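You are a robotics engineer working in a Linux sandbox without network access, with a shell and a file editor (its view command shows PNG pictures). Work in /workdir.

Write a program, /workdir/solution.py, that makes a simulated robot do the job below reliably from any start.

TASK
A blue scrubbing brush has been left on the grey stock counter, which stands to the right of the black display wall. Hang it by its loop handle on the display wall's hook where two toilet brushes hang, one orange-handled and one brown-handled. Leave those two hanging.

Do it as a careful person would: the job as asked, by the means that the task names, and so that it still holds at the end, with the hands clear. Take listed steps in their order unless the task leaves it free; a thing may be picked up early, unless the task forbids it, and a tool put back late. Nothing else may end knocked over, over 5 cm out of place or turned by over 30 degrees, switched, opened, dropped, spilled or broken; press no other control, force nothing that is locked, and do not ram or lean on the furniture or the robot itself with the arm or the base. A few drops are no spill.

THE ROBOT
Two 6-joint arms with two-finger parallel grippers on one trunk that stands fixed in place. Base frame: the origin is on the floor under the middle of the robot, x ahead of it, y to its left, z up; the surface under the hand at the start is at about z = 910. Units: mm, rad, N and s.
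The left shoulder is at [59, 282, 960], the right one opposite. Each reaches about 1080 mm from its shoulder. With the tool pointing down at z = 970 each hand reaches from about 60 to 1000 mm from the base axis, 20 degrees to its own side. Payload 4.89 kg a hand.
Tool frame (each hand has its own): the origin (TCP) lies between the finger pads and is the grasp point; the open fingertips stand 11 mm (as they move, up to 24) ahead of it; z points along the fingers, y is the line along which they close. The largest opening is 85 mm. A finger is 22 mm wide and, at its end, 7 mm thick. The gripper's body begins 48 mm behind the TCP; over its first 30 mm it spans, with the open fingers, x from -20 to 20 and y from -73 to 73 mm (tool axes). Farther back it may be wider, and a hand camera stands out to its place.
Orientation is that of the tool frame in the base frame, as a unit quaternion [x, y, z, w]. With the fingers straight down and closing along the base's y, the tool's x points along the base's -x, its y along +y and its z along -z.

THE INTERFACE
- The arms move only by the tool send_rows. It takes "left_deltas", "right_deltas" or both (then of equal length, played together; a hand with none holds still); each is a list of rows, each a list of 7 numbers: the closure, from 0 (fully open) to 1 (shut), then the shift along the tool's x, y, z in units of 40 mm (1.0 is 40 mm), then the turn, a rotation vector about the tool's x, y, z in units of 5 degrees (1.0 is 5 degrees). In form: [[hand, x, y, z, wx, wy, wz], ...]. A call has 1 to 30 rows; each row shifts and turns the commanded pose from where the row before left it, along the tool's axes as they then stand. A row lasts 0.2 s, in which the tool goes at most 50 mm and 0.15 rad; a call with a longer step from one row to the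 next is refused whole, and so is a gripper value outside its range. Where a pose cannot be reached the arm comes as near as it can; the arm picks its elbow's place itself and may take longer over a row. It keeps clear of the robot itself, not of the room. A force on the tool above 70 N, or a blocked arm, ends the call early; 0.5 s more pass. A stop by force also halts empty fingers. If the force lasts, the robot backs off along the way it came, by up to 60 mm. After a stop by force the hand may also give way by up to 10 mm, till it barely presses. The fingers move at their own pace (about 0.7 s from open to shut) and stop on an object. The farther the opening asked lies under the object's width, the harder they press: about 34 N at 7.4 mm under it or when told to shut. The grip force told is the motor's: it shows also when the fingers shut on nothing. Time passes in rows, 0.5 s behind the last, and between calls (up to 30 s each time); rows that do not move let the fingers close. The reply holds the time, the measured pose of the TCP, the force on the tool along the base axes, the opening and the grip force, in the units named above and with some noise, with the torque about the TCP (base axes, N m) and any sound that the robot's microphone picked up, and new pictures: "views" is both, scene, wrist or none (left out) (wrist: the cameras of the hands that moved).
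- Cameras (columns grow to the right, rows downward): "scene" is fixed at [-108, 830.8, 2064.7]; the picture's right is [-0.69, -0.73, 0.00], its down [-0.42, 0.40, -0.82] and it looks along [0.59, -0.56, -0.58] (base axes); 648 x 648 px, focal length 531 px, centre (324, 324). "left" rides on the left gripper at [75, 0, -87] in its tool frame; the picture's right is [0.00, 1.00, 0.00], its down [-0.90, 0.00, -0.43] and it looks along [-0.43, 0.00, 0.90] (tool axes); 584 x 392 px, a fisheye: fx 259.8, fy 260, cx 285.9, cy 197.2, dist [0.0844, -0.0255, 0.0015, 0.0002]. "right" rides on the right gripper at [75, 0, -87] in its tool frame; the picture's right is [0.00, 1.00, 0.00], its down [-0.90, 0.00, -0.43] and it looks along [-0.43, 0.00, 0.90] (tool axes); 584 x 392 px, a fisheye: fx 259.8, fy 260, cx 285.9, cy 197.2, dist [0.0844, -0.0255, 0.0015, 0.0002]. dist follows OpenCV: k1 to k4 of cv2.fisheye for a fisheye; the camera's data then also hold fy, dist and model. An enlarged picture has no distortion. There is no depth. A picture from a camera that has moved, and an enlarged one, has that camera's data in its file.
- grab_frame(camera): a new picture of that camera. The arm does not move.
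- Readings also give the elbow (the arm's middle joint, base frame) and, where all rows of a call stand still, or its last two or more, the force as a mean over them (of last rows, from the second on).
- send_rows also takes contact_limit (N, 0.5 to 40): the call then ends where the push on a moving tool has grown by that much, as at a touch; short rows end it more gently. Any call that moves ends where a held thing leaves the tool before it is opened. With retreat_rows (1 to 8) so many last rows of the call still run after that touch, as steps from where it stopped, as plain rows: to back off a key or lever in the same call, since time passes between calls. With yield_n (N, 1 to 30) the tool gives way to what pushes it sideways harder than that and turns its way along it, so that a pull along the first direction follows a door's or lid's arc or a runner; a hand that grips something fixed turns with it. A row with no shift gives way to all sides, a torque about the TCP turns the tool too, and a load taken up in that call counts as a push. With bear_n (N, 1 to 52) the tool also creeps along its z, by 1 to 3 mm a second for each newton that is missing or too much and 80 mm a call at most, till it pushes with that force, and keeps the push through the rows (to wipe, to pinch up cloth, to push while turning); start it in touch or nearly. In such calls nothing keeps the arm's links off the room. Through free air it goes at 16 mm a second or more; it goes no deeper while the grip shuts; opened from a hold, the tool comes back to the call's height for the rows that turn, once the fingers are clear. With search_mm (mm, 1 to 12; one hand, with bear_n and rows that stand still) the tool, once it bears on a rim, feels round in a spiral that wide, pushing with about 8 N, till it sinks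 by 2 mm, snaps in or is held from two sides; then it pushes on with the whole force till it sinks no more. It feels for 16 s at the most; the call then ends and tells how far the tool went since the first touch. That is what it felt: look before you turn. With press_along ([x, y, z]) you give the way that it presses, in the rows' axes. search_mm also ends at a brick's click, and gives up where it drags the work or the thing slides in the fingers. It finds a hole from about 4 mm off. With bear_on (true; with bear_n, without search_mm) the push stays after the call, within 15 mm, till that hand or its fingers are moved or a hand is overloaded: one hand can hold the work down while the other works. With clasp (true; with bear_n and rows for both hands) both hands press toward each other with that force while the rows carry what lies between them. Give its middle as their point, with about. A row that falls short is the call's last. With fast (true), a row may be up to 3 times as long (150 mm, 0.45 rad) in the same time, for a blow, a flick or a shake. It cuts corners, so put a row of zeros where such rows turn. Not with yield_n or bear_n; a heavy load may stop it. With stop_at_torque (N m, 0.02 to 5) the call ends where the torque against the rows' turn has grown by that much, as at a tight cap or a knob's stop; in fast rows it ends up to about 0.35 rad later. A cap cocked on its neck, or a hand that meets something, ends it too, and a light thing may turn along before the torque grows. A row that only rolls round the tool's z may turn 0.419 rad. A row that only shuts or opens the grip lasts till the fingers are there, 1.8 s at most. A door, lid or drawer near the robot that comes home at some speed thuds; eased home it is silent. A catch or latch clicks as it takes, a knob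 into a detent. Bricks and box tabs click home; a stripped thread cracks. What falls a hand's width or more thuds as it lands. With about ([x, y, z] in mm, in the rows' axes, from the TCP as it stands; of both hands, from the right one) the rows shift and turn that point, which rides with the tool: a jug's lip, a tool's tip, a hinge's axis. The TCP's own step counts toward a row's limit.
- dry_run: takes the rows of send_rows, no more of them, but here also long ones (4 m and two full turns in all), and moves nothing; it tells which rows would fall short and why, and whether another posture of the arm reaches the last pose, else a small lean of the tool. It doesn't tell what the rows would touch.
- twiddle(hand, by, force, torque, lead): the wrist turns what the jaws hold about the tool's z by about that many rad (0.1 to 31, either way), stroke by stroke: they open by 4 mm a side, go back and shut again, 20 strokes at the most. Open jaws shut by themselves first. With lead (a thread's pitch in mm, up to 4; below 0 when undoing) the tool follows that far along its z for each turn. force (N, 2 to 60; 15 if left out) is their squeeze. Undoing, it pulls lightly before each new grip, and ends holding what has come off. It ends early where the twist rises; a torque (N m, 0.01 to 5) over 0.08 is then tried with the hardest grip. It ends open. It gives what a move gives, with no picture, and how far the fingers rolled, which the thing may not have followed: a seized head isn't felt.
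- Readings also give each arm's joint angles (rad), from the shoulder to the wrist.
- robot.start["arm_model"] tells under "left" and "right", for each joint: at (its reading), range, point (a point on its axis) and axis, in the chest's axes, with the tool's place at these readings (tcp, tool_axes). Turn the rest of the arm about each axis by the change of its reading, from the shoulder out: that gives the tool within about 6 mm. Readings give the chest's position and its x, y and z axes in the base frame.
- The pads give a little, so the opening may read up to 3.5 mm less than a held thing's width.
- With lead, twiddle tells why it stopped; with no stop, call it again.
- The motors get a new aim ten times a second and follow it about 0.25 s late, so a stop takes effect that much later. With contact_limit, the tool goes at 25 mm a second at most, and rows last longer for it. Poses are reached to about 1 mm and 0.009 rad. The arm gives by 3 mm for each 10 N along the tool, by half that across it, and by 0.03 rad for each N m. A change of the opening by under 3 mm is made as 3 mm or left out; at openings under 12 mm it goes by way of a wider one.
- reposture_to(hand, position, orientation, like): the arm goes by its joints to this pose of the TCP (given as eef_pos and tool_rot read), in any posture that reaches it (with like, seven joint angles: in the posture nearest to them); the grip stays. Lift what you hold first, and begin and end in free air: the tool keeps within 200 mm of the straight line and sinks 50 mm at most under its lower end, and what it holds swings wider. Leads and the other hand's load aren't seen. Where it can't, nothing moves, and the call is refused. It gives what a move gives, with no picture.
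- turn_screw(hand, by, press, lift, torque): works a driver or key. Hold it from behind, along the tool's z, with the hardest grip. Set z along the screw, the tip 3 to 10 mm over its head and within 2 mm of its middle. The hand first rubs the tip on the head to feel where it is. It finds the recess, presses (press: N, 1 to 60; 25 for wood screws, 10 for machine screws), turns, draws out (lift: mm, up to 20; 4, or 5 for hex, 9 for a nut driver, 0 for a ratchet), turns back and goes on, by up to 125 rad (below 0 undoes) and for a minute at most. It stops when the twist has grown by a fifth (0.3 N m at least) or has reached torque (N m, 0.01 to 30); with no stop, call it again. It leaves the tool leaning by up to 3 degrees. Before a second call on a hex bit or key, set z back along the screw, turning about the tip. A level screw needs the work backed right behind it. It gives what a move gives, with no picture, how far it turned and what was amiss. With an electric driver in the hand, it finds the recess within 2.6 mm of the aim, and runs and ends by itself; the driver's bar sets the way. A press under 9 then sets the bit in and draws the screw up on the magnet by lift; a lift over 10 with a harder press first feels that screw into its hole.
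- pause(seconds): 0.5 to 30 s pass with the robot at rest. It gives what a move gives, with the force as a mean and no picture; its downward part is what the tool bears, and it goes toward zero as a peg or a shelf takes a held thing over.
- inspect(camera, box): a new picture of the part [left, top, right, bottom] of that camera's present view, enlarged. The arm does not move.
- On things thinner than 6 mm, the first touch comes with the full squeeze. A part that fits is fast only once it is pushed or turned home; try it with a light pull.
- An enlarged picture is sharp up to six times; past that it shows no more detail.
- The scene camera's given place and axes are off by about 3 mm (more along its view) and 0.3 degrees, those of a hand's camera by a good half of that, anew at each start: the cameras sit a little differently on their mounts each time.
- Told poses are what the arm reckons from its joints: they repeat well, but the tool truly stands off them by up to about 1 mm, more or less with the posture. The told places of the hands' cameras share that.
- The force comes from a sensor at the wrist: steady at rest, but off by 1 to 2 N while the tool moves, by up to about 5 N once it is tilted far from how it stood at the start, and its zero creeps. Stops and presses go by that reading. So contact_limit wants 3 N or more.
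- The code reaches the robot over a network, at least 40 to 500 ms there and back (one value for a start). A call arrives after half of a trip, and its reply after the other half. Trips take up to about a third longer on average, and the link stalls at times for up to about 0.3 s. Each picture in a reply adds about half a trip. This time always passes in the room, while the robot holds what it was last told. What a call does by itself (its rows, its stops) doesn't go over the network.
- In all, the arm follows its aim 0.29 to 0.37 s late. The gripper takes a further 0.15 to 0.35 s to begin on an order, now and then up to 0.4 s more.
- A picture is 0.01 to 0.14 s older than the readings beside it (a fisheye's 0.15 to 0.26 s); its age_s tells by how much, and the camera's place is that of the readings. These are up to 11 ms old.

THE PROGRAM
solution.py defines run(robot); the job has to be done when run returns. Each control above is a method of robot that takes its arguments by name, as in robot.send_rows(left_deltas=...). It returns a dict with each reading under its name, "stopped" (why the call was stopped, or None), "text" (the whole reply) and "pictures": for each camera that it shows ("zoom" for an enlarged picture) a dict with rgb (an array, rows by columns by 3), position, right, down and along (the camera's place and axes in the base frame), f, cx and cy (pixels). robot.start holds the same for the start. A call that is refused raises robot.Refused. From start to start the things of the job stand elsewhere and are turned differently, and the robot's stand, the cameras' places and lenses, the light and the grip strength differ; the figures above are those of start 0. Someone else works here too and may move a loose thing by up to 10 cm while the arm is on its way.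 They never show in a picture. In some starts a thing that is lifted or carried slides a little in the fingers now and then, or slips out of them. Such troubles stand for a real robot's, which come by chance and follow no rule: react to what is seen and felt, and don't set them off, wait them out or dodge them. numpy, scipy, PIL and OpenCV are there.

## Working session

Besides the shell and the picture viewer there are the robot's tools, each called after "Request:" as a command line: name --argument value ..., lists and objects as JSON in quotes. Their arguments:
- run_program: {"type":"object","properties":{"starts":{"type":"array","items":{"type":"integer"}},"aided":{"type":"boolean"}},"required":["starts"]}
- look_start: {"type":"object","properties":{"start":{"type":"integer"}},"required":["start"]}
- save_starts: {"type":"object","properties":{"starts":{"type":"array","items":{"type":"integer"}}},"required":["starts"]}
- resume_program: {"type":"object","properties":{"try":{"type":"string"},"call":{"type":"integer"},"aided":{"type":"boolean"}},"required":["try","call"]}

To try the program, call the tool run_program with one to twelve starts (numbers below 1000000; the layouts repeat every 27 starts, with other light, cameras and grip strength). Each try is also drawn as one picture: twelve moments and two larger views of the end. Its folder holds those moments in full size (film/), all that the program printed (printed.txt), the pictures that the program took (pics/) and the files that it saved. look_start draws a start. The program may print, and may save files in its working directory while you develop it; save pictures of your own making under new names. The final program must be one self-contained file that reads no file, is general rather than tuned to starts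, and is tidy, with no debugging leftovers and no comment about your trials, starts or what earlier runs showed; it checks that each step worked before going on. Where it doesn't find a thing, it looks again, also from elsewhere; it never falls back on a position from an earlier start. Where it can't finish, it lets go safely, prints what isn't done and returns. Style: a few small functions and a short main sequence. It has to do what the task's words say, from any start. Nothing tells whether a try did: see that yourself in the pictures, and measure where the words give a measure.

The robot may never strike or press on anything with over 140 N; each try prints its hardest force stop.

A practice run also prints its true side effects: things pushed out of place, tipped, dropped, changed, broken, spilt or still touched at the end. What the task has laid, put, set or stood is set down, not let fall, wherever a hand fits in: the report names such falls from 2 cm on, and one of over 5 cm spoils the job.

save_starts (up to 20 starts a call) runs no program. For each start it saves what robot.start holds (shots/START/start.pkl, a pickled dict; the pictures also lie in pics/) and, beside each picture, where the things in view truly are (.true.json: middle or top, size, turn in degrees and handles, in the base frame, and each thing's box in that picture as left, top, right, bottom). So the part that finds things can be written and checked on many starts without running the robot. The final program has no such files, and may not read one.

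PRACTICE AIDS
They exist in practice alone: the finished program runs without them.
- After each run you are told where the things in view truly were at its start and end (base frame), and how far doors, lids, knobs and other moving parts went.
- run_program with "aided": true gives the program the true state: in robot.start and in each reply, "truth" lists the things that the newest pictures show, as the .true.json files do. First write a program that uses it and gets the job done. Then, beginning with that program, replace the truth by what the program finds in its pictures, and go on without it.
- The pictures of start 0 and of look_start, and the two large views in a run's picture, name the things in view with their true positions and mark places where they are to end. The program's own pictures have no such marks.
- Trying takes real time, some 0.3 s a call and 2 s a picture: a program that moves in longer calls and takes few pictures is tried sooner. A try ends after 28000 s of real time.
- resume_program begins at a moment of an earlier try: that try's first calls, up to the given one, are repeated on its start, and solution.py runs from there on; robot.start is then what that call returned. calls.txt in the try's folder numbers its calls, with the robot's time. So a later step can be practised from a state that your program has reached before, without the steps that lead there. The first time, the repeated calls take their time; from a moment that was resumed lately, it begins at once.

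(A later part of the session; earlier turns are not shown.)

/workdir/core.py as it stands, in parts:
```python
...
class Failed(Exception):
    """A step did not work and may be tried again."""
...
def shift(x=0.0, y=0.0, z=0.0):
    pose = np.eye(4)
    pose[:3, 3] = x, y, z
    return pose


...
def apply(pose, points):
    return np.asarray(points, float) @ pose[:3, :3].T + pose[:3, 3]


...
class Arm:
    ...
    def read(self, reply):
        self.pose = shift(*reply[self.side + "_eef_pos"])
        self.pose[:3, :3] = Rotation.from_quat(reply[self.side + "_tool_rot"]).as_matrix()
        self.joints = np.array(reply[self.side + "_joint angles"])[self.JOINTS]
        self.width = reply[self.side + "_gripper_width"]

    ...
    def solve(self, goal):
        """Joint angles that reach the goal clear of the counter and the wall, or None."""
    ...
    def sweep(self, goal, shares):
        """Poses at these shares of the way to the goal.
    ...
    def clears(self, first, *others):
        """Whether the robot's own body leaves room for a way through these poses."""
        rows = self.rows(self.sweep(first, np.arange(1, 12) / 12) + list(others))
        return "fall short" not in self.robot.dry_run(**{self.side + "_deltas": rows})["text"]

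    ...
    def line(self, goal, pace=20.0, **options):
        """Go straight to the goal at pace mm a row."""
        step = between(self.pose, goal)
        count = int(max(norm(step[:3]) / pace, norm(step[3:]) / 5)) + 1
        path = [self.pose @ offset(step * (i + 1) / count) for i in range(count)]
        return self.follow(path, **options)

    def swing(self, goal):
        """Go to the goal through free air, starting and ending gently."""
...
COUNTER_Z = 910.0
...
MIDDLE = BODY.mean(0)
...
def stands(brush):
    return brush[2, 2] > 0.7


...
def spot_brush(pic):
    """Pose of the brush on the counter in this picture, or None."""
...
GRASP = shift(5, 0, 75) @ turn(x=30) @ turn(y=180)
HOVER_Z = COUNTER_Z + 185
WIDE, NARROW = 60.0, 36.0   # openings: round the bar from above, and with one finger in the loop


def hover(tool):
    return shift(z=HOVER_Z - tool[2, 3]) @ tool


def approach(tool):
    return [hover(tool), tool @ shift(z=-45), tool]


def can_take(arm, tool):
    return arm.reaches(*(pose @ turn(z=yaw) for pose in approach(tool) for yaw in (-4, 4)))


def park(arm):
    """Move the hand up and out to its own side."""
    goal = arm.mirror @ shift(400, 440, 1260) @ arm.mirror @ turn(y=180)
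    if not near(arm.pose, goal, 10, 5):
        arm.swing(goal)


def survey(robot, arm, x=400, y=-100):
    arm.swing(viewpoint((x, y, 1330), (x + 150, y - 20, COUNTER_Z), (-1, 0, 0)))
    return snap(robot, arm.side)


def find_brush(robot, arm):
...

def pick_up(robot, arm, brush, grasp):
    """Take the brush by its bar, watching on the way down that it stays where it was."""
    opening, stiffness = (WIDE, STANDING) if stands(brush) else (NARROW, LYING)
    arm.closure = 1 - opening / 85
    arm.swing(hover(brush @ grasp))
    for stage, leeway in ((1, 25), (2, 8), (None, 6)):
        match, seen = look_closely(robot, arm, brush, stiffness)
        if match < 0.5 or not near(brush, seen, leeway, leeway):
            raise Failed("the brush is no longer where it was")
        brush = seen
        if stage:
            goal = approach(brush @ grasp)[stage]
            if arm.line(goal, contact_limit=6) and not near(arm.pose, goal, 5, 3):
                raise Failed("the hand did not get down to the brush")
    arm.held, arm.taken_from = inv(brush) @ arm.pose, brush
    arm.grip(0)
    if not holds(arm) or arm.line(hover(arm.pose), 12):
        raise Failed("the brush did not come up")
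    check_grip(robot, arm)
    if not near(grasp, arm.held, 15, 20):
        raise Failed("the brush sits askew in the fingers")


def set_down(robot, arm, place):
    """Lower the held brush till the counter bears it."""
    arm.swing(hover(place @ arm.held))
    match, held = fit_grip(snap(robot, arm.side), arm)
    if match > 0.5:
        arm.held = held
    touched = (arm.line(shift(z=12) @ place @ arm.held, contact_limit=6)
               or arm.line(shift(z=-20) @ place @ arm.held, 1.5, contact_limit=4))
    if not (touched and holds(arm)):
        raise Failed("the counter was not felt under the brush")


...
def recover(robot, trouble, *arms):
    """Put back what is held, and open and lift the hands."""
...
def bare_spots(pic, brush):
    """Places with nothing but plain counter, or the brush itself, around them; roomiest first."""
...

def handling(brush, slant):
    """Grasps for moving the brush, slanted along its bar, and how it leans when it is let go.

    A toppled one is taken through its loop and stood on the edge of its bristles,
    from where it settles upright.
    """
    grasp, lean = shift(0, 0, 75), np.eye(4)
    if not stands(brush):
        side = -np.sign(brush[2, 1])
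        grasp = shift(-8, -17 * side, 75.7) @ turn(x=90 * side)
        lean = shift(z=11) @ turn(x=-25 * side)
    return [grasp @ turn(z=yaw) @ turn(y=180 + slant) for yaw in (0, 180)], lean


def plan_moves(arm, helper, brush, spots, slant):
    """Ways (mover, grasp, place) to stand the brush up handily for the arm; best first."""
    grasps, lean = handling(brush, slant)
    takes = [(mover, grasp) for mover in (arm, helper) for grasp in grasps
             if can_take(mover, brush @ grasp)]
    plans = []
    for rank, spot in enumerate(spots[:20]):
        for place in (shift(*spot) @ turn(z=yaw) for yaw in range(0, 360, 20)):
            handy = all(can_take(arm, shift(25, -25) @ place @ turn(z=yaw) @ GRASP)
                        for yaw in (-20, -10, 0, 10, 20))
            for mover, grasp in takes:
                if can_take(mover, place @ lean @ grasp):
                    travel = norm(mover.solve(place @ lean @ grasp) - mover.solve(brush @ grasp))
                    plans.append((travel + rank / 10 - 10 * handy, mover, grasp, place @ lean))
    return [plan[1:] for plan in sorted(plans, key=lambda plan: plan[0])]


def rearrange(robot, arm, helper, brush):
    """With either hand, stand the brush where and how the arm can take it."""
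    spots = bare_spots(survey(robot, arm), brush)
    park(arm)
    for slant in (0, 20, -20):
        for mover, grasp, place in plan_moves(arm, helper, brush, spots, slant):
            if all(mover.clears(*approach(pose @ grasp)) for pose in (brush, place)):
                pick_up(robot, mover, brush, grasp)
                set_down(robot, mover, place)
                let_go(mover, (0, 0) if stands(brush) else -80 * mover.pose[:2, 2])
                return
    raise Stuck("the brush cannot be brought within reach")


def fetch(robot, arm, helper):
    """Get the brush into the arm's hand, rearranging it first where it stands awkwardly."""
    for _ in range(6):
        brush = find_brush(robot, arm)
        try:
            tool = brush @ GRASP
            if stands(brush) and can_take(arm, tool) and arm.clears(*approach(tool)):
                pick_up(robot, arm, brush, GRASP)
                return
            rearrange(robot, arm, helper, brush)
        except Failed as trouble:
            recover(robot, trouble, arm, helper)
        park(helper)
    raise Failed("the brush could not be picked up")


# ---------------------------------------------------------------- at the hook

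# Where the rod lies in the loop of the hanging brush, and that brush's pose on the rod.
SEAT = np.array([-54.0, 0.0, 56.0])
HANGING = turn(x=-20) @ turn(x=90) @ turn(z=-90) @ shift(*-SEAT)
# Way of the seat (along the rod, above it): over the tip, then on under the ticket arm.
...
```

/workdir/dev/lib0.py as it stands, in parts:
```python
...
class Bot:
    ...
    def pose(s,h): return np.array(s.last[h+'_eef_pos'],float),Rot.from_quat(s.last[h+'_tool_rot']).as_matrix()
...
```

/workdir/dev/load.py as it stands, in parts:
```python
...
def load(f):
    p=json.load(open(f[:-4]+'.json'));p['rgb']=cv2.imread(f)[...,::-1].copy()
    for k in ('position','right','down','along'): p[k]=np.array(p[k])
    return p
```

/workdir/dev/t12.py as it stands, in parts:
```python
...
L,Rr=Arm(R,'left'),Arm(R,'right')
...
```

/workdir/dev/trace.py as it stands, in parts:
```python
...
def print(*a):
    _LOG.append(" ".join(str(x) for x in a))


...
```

View /workdir/runs/022_start21/film.png

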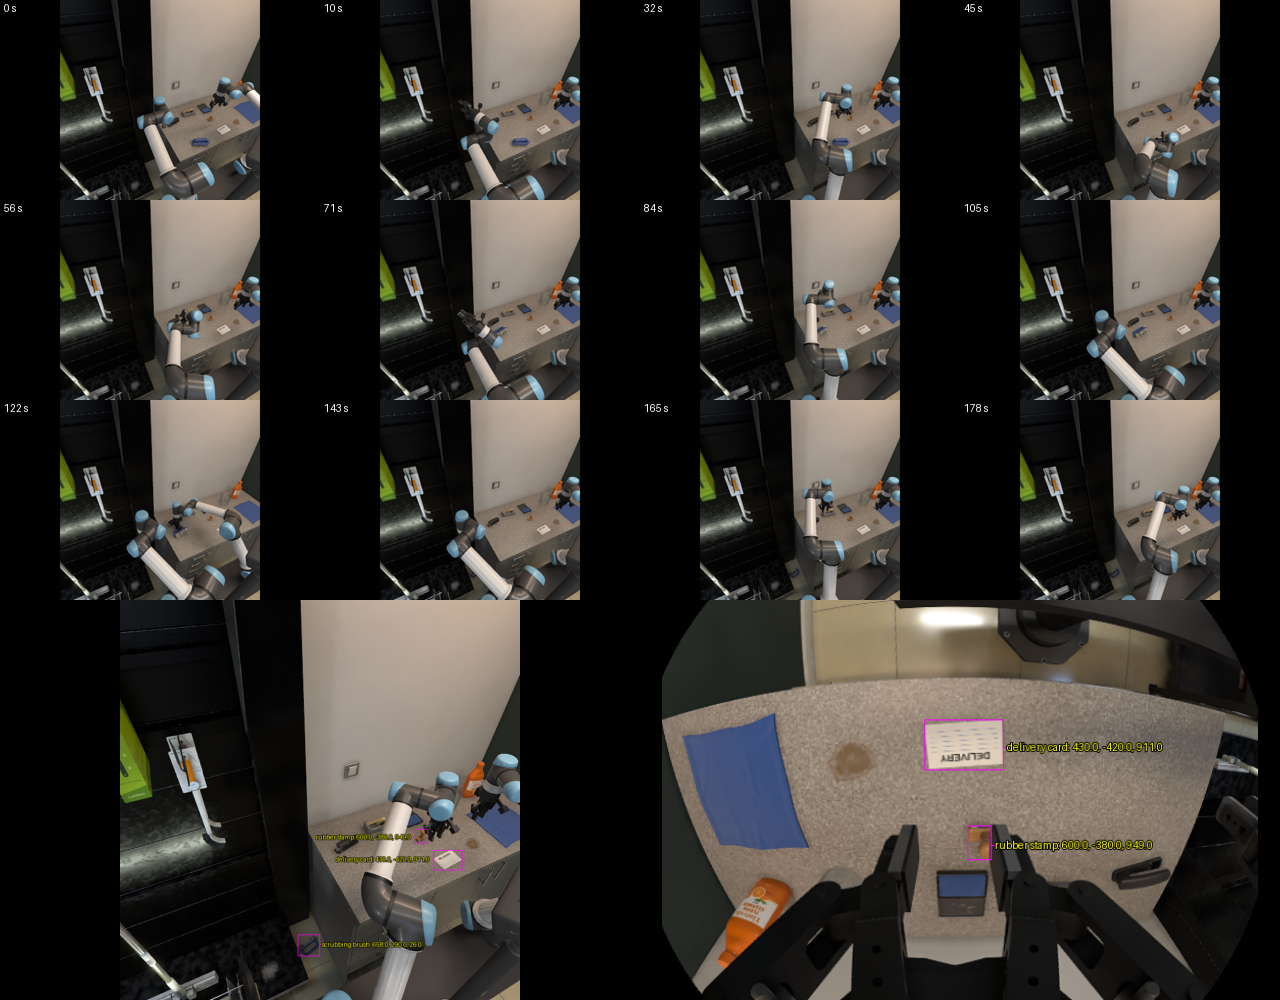

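```bash
cd /workdir; ls runs/022_start21 runs/022_start21/pics runs/022_start25/film| head -90 | tr '\n' ' '; echo; cat dev/mont.py; sed -n 20,52p runs/022_start21/calls.txt | tr '\n' ';'
```

```text
runs/022_start21: calls.txt film film.png pics printed.txt solution.py  runs/022_start21/pics: 000_left.json 000_left.png 000_right.json 000_right.png 000_scene.json 000_scene.png 002_scene.json 002_scene.png 006_left.json 006_left.png 009_left.json 009_left.png 010_zoom.json 010_zoom.png 012_left.json 012_left.png 013_zoom.json 013_zoom.png 017_left.json 017_left.png 022_left.json 022_left.png 024_left.json 024_left.png 027_left.json 027_left.png 030_left.json 030_left.png 036_scene.json 036_scene.png 041_left.json 041_left.png 043_left.json 043_left.png 044_zoom.json 044_zoom.png 047_left.json 047_left.png 048_zoom.json 048_zoom.png 052_left.json 052_left.png 053_scene.json 053_scene.png 055_left.json 055_left.png 058_left.json 058_left.png 065_right.json 065_right.png 067_right.json 067_right.png 070_right.json 070_right.png 073_right.json 073_right.png 081_left.json 081_left.png 082_scene.json 082_scene.png 084_left.json 084_left.png 085_scene.json 085_scene.png 087_left.json 087_left.png 088_scene.json 088_scene.png 090_left.json 090_left.png 091_scene.json 091_scene.png  runs/022_start25/film: 00_0s.png 01_2s.png 02_9s.png 03_26s.png 04_35s.png 05_42s.png 06_54s.png 
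import sys,cv2,numpy as np
out,cols=sys.argv[1],int(sys.argv[2]);fs=sys.argv[3:]
ims=[cv2.imread(f) for f in fs]
h=max(i.shape[0] for i in ims);w=max(i.shape[1] for i in ims)
rows=(len(ims)+cols-1)//cols
M=np.zeros((rows*h,cols*w,3),np.uint8)
for k,(i,f) in enumerate(zip(ims,fs)):
    i=i.copy();cv2.putText(i,'/'.join(f.split('/')[-3::2]),(4,14),0,.45,(0,255,255),1)
    M[k//cols*h:k//cols*h+i.shape[0],k%cols*w:k%cols*w+i.shape[1]]=i
cv2.imwrite(out,M)
20 45.2 s send_rows;21 45.3 s grab_frame;22 47.4 s send_rows;23 50.2 s send_rows;24 50.3 s grab_frame;25 53.8 s send_rows;26 55.6 s send_rows;27 56.8 s send_rows;28 56.9 s grab_frame;29 63.9 s send_rows;30 70.7 s send_rows;31 70.8 s grab_frame;32 73.4 s send_rows;33 73.5 s grab_frame;34 73.7 s inspect;35 76.1 s send_rows;36 76.3 s grab_frame;37 76.4 s inspect;38 84.0 s send_rows;39 87.5 s send_rows;40 87.7 s grab_frame;41 90.1 s grab_frame;42 93.7 s send_rows;43 93.9 s grab_frame;44 98.9 s send_rows;45 99.0 s grab_frame;46 104.8 s send_rows;47 107.3 s dry_run;48 107.5 s dry_run;49 113.1 s send_rows;50 113.2 s grab_frame;51 118.7 s send_rows;52 118.8 s grab_frame;
```

```bash
cd /workdir; cat dev/load.py; cat > dev/t25.py <<'E'
import sys; sys.path.insert(0,'/workdir/dev')
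from t12 import *
import json
def P(n):
    p=json.load(open(f'/workdir/runs/022_start21/pics/{n}.json')); p['rgb']=cv2.imread(f'/workdir/runs/022_start21/pics/{n}.png')[...,::-1].copy(); return p
L.wall=Rr.wall=857
for n in ('052_left','053_scene','055_left','065_right'):
    b=spot_brush(P(n)); print(n,None if b is None else (apply(b,MIDDLE).round(),Rotation.from_matrix(b[:3,:3]).as_euler('xyz',degrees=True).round()))
b=spot_brush(P('055_left'))
spots=bare_spots(P('058_left'),b); print(len(spots),spots[:3])
for m,g,pl in plan_moves(L,Rr,b,spots,0)[:1]:
    print(m.side,pl[:3,3].round(),Rotation.from_matrix(pl[:3,:3]).as_euler('xyz',degrees=True).round())
    m.pose=hover(b@g); m.joints=m.solve(m.pose)
    for p in m.sweep(hover(pl@g),np.linspace(0,.9,10)): print(p[:3,3].round(),p[:3,2].round(2),apply(p@inv(g),MIDDLE).round())
E
python dev/t25.py; python dev/mont.py /tmp/m21.png 2 runs/022_start21/pics/{052_left,055_left,065_right,073_right}.png; for s in 14 15 16 17 18 19 20 22 23 24 25; do ls runs/022_start$s/pics/*left.png | tail -1; done > /tmp/l.txt; python dev/mont.py /tmp/ends.png 3 $(cat /tmp/l.txt)
```

```text
import json,cv2,numpy as np,glob,sys
sys.path.insert(0,'/workdir')
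np.set_printoptions(precision=2,suppress=True,linewidth=200)
def load(f):
    p=json.load(open(f[:-4]+'.json'));p['rgb']=cv2.imread(f)[...,::-1].copy()
    for k in ('position','right','down','along'): p[k]=np.array(p[k])
    return p
052_left None
053_scene None
055_left (array([589.,  33., 934.]), array([106.,  -5., 105.]))
065_right (array([589.,  19., 934.]), array([-106.,   -4.,  -81.]))
44 [array([502.4, -25.3, 910. ]), array([502.4, -53.3, 910. ]), array([530.4,   2.7, 910. ])]
right [502. -25. 921.] [  25.    0. -160.]
[ 621.   33. 1095.] [-0.29  0.02 -0.96] [ 589.   33. 1086.]
[ 603.   29. 1095.] [-0.33  0.11 -0.94] [ 572.   26. 1087.]
[ 588.   26. 1095.] [-0.37  0.2  -0.91] [ 557.   19. 1087.]
[ 575.   23. 1095.] [-0.4   0.29 -0.87] [ 545.   13. 1086.]
[ 571.   19. 1095.] [-0.42  0.38 -0.82] [ 542.    8. 1083.]
[ 564.   16. 1095.] [-0.43  0.47 -0.77] [ 537.    4. 1080.]
[ 552.   13. 1095.] [-0.42  0.56 -0.71] [ 528.    1. 1076.]
[ 540.    9. 1095.] [-0.41  0.64 -0.65] [ 519.   -1. 1072.]
[ 528.    4. 1095.] [-0.39  0.72 -0.58] [ 510.   -3. 1068.]
[ 516.   -1. 1095.] [-0.35  0.79 -0.5 ] [ 503.   -4. 1065.]
[ 504.   -7. 1095.] [-0.31  0.85 -0.42] [ 495.   -5. 1063.]
```

View /tmp/ends.png

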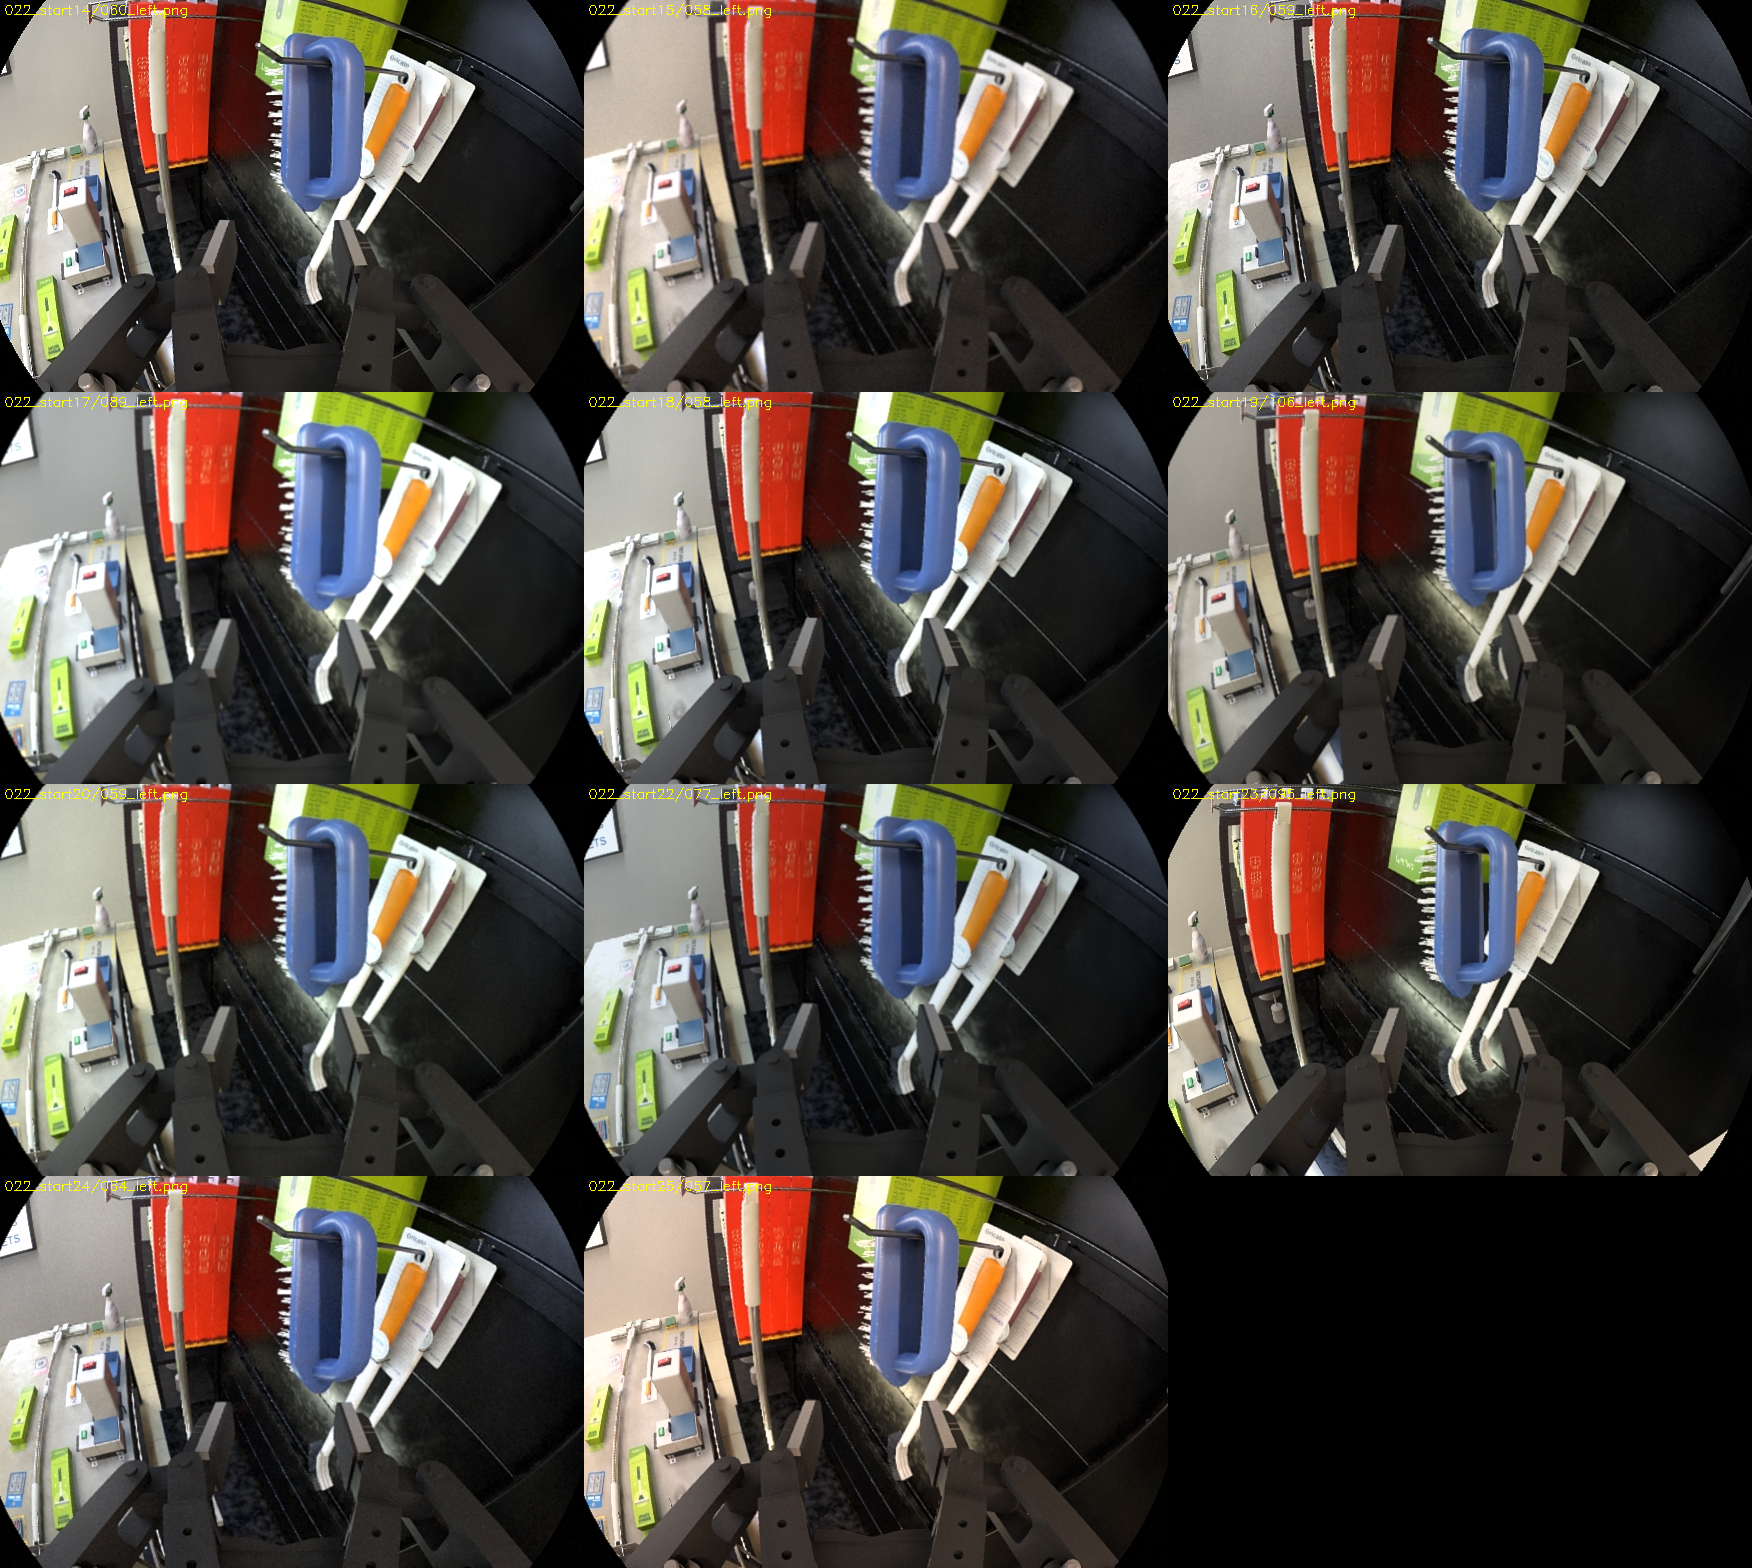

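```bash
cd /workdir; cp core.py dev/core_v22.py; python - <<'E'
s=open('core.py').read()
def rep(a,b):
    global s
    assert s.count(a)==1,a
    s=s.replace(a,b)
rep('''HOVER_Z = COUNTER_Z + 185
''','''HOVER_Z = COUNTER_Z + 185   # height of the tool at which the held brush clears other things
LOW_Z = COUNTER_Z + 120     # enough over bare counter
''')
rep('''def hover(tool):
    return shift(z=HOVER_Z - tool[2, 3]) @ tool
''','''def hover(tool, height=HOVER_Z):
    return shift(z=height - tool[2, 3]) @ tool
''')
rep("def pick_up(robot, arm, brush, grasp):","def pick_up(robot, arm, brush, grasp, height=HOVER_Z):")
rep("arm.line(hover(arm.pose), 12)","arm.line(hover(arm.pose, height), 12)")
rep("arm.swing(hover(place @ arm.held))","arm.swing(hover(place @ arm.held, np.clip(arm.pose[2, 3], LOW_Z, HOVER_Z)))")
rep('''def handling(brush, slant):''','''def off_bare(pose, spots):
    """Level distance from the pose to the nearest of the bare spots."""
    return min((norm(spot[:2] - pose[:2, 3]) for spot in spots), default=0.0)


def overshoot(brush, spots):
    """How far off the bare spots the leaning fingers point, and so would send a lost brush."""
    return off_bare(brush @ GRASP @ shift(z=300), spots)


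def handling(brush, slant):''')
rep('''                        for yaw in (-20, -10, 0, 10, 20))
''','''                        for yaw in (-20, -10, 0, 10, 20))
            cost = rank / 10 + overshoot(place, spots[:20]) / 20 - 20 * handy
''')
rep("plans.append((travel + rank / 10 - 10 * handy, mover, grasp, place @ lean))","plans.append((cost + travel, mover, grasp, place @ lean))")
rep('''def rearrange(robot, arm, helper, brush):
    """With either hand, stand the brush where and how the arm can take it."""
    spots = bare_spots(survey(robot, arm), brush)
''','''def rearrange(robot, arm, helper, brush, spots):
    """With either hand, stand the brush where and how the arm can take it."""
    height = LOW_Z if off_bare(brush @ shift(*MIDDLE), spots) < 130 else HOVER_Z
''')
rep("pick_up(robot, mover, brush, grasp)","pick_up(robot, mover, brush, grasp, height)")
old=s[s.index("def fetch("):s.index("# ---------------------------------------------------------------- at the hook")]
rep(old,'''def fetch(robot, arm, helper):
    """Get the brush into the arm's hand, rearranging it first where it stands awkwardly."""
    arranged = False
    for _ in range(8):
        brush = find_brush(robot, arm)
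        tool, spots = brush @ GRASP, bare_spots(survey(robot, arm), brush)
        try:
            safe = stands(brush) and (arranged or overshoot(brush, spots) < 50)
            if safe and can_take(arm, tool) and arm.clears(*approach(tool)):
                pick_up(robot, arm, brush, GRASP)
                return
            rearrange(robot, arm, helper, brush, spots)
            arranged = True
        except Failed as trouble:
            recover(robot, trouble, arm, helper)
            arranged = False
        park(helper)
    raise Failed("the brush could not be picked up")


''')
open('core.py','w').write(s)
E
awk 'length>100' core.py; cat > dev/t26.py <<'E'
import sys; sys.path.insert(0,'/workdir/dev')
from t12 import *
yaw=lambda b: round(np.degrees(np.arctan2(b[1,0],b[0,0])))
for d in sorted(glob.glob('/workdir/runs/020_*'))+sorted(glob.glob('/workdir/runs/022_*'))+['/workdir/runs/017_start55','/workdir/runs/017_start56']:
    for f in sorted(glob.glob(d+'/pics/*left.png')):
        p=load(f)
        if norm(p['position']-(400,-100,1330))<15: break
    b=spot_brush(p)
    if b is None: print(d[-8:],None); continue
    sp=bare_spots(p,b); L.wall=Rr.wall=780
    m,g,pl=plan_moves(L,Rr,b,sp,0)[0]
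    print(d[-8:],b[:2,3].round(),yaw(b),'n',len(sp),sp[0][:2].round(),'take',can_take(L,b@GRASP),'over %d off %d'%(overshoot(b,sp),off_bare(b,sp)),'->',m.side,pl[:2,3].round(),yaw(pl),'over %d'%overshoot(pl,sp))
E
python dev/t26.py
```

```text
_start57 [357. -69.] -82 n 80 [ 448. -110.] take True over 2 off 14 -> right [420. -82.] -160 over 9
_start58 [ 424. -218.] 11 n 83 [ 450. -109.] take False over 12 off 3 -> left [ 422. -165.] -40 over 11
_start59 [291.  47.] 15 n 84 [ 449. -109.] take True over 207 off 64 -> right [ 421. -165.] -40 over 11
_start60 [426. -41.] -37 n 81 [ 450. -110.] take True over 76 off 14 -> right [ 422. -166.] -40 over 11
_start61 [457. -95.] -27 n 79 [ 479. -138.] take True over 41 off 14 -> right [ 451. -166.] -40 over 11
_start62 [323.  23.] 12 n 75 [ 449. -192.] take True over 171 off 23 -> right [ 421. -108.] 180 over 11
_start63 [383.  35.] -166 n 83 [ 449. -111.] take True over 7 off 11 -> right [421. -55.] -160 over 9
_start64 [347. -21.] -80 n 84 [ 450. -109.] take True over 10 off 18 -> right [422. -81.] -160 over 9
_start65 [ 462. -143.] 27 n 66 [ 420. -138.] take False over 10 off 14 -> right [ 420. -110.] 20 over 9
_start66 [ 359. -156.] -166 n 74 [ 474. -139.] take True over 51 off 32 -> left [446. -27.] -160 over 9
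_start67 [ 394. -259.] 124 n 82 [ 449. -110.] take True over 92 off 9 -> right [421. -82.] -160 over 9
_start81 [340. -59.] -40 n 72 [ 448. -193.] take True over 53 off 7 -> right [420. -81.] -160 over 9
_start14 [428. -50.] 91 n 65 [ 475. -137.] take True over 113 off 9 -> left [447. -25.] -160 over 9
_start15 [ 522. -190.] -107 n 68 [ 476. -165.] take True over 113 off 10 -> left [ 448. -109.] -160 over 9
_start16 [286.  15.] 87 n 81 [446. -80.] take True over 197 off 49 -> left [418. -24.] -160 over 9
_start17 [365. -87.] 138 n 90 [ 447. -109.] take False over 73 off 6 -> left [419. -81.] -160 over 9
_start18 [367. -73.] -38 n 78 [ 475. -111.] take True over 17 off 26 -> right [447. -27.] -140 over 10
_start19 [397. -46.] 19 n 63 [ 529. -138.] take True over 132 off 21 -> right [473. -54.] -120 over 13
_start20 [381. -83.] 170 n 68 [ 418. -136.] take True over 16 off 9 -> left [418. -24.] -160 over 9
_start21 [392. -95.] -110 n 60 [ 505. -137.] take True over 13 off 31 -> right [477.   3.] -140 over 10
_start22 [ 420. -136.] -145 n 67 [ 475. -136.] take True over 29 off 0 -> left [447. -24.] -140 over 10
_start23 [ 444. -182.] 126 n 66 [ 477. -165.] take True over 74 off 12 -> left [ 477. -137.] 180 over 11
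_start24 [396. -73.] 137 n 63 [ 531. -137.] take True over 158 off 31 -> left [475. -53.] -160 over 9
_start25 [362. -92.] 81 n 75 [ 506. -139.] take True over 179 off 33 -> left [478. -55.] -160 over 9
_start55 [454. -75.] -68 n 80 [ 476. -164.] take True over 45 off 7 -> left [448. -80.] -160 over 9
_start56 [ 555. -290.] 38 n 98 [ 502. -109.] take False over 7 off 13 -> right [ 474. -109.] -160 over 9
```

```bash
cd /workdir && diff core.py dev/core_v22.py; wc -l core.py; cmp solution.py dev/core_v22.py && echo same
```

```text
542,543c542
< HOVER_Z = COUNTER_Z + 185   # height of the tool at which the held brush clears other things
< LOW_Z = COUNTER_Z + 120     # enough over bare counter
---
> HOVER_Z = COUNTER_Z + 185
547,548c546,547
< def hover(tool, height=HOVER_Z):
<     return shift(z=height - tool[2, 3]) @ tool
---
> def hover(tool):
>     return shift(z=HOVER_Z - tool[2, 3]) @ tool
614c613
< def pick_up(robot, arm, brush, grasp, height=HOVER_Z):
---
> def pick_up(robot, arm, brush, grasp):
630c629
<     if not holds(arm) or arm.line(hover(arm.pose, height), 12):
---
>     if not holds(arm) or arm.line(hover(arm.pose), 12):
639c638
<     arm.swing(hover(place @ arm.held, np.clip(arm.pose[2, 3], LOW_Z, HOVER_Z)))
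---
>     arm.swing(hover(place @ arm.held))
693,702d691
< def off_bare(pose, spots):
<     """Level distance from the pose to the nearest of the bare spots."""
<     return min((norm(spot[:2] - pose[:2, 3]) for spot in spots), default=0.0)
< 
< 
< def overshoot(brush, spots):
<     """How far off the bare spots the leaning fingers point, and so would send a lost brush."""
<     return off_bare(brush @ GRASP @ shift(z=300), spots)
< 
< 
727d715
<             cost = rank / 10 + overshoot(place, spots[:20]) / 20 - 20 * handy
731c719
<                     plans.append((cost + travel, mover, grasp, place @ lean))
---
>                     plans.append((travel + rank / 10 - 10 * handy, mover, grasp, place @ lean))
735c723
< def rearrange(robot, arm, helper, brush, spots):
---
> def rearrange(robot, arm, helper, brush):
737c725
<     height = LOW_Z if off_bare(brush @ shift(*MIDDLE), spots) < 130 else HOVER_Z
---
>     spots = bare_spots(survey(robot, arm), brush)
742c730
<                 pick_up(robot, mover, brush, grasp, height)
---
>                 pick_up(robot, mover, brush, grasp)
751,752c739
<     arranged = False
<     for _ in range(8):
---
>     for _ in range(6):
754d740
<         tool, spots = brush @ GRASP, bare_spots(survey(robot, arm), brush)
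756,757c742,743
<             safe = stands(brush) and (arranged or overshoot(brush, spots) < 50)
<             if safe and can_take(arm, tool) and arm.clears(*approach(tool)):
---
>             tool = brush @ GRASP
>             if stands(brush) and can_take(arm, tool) and arm.clears(*approach(tool)):
760,761c746
<             rearrange(robot, arm, helper, brush, spots)
<             arranged = True
---
>             rearrange(robot, arm, helper, brush)
764d748
<             arranged = False
887 core.py
same
```

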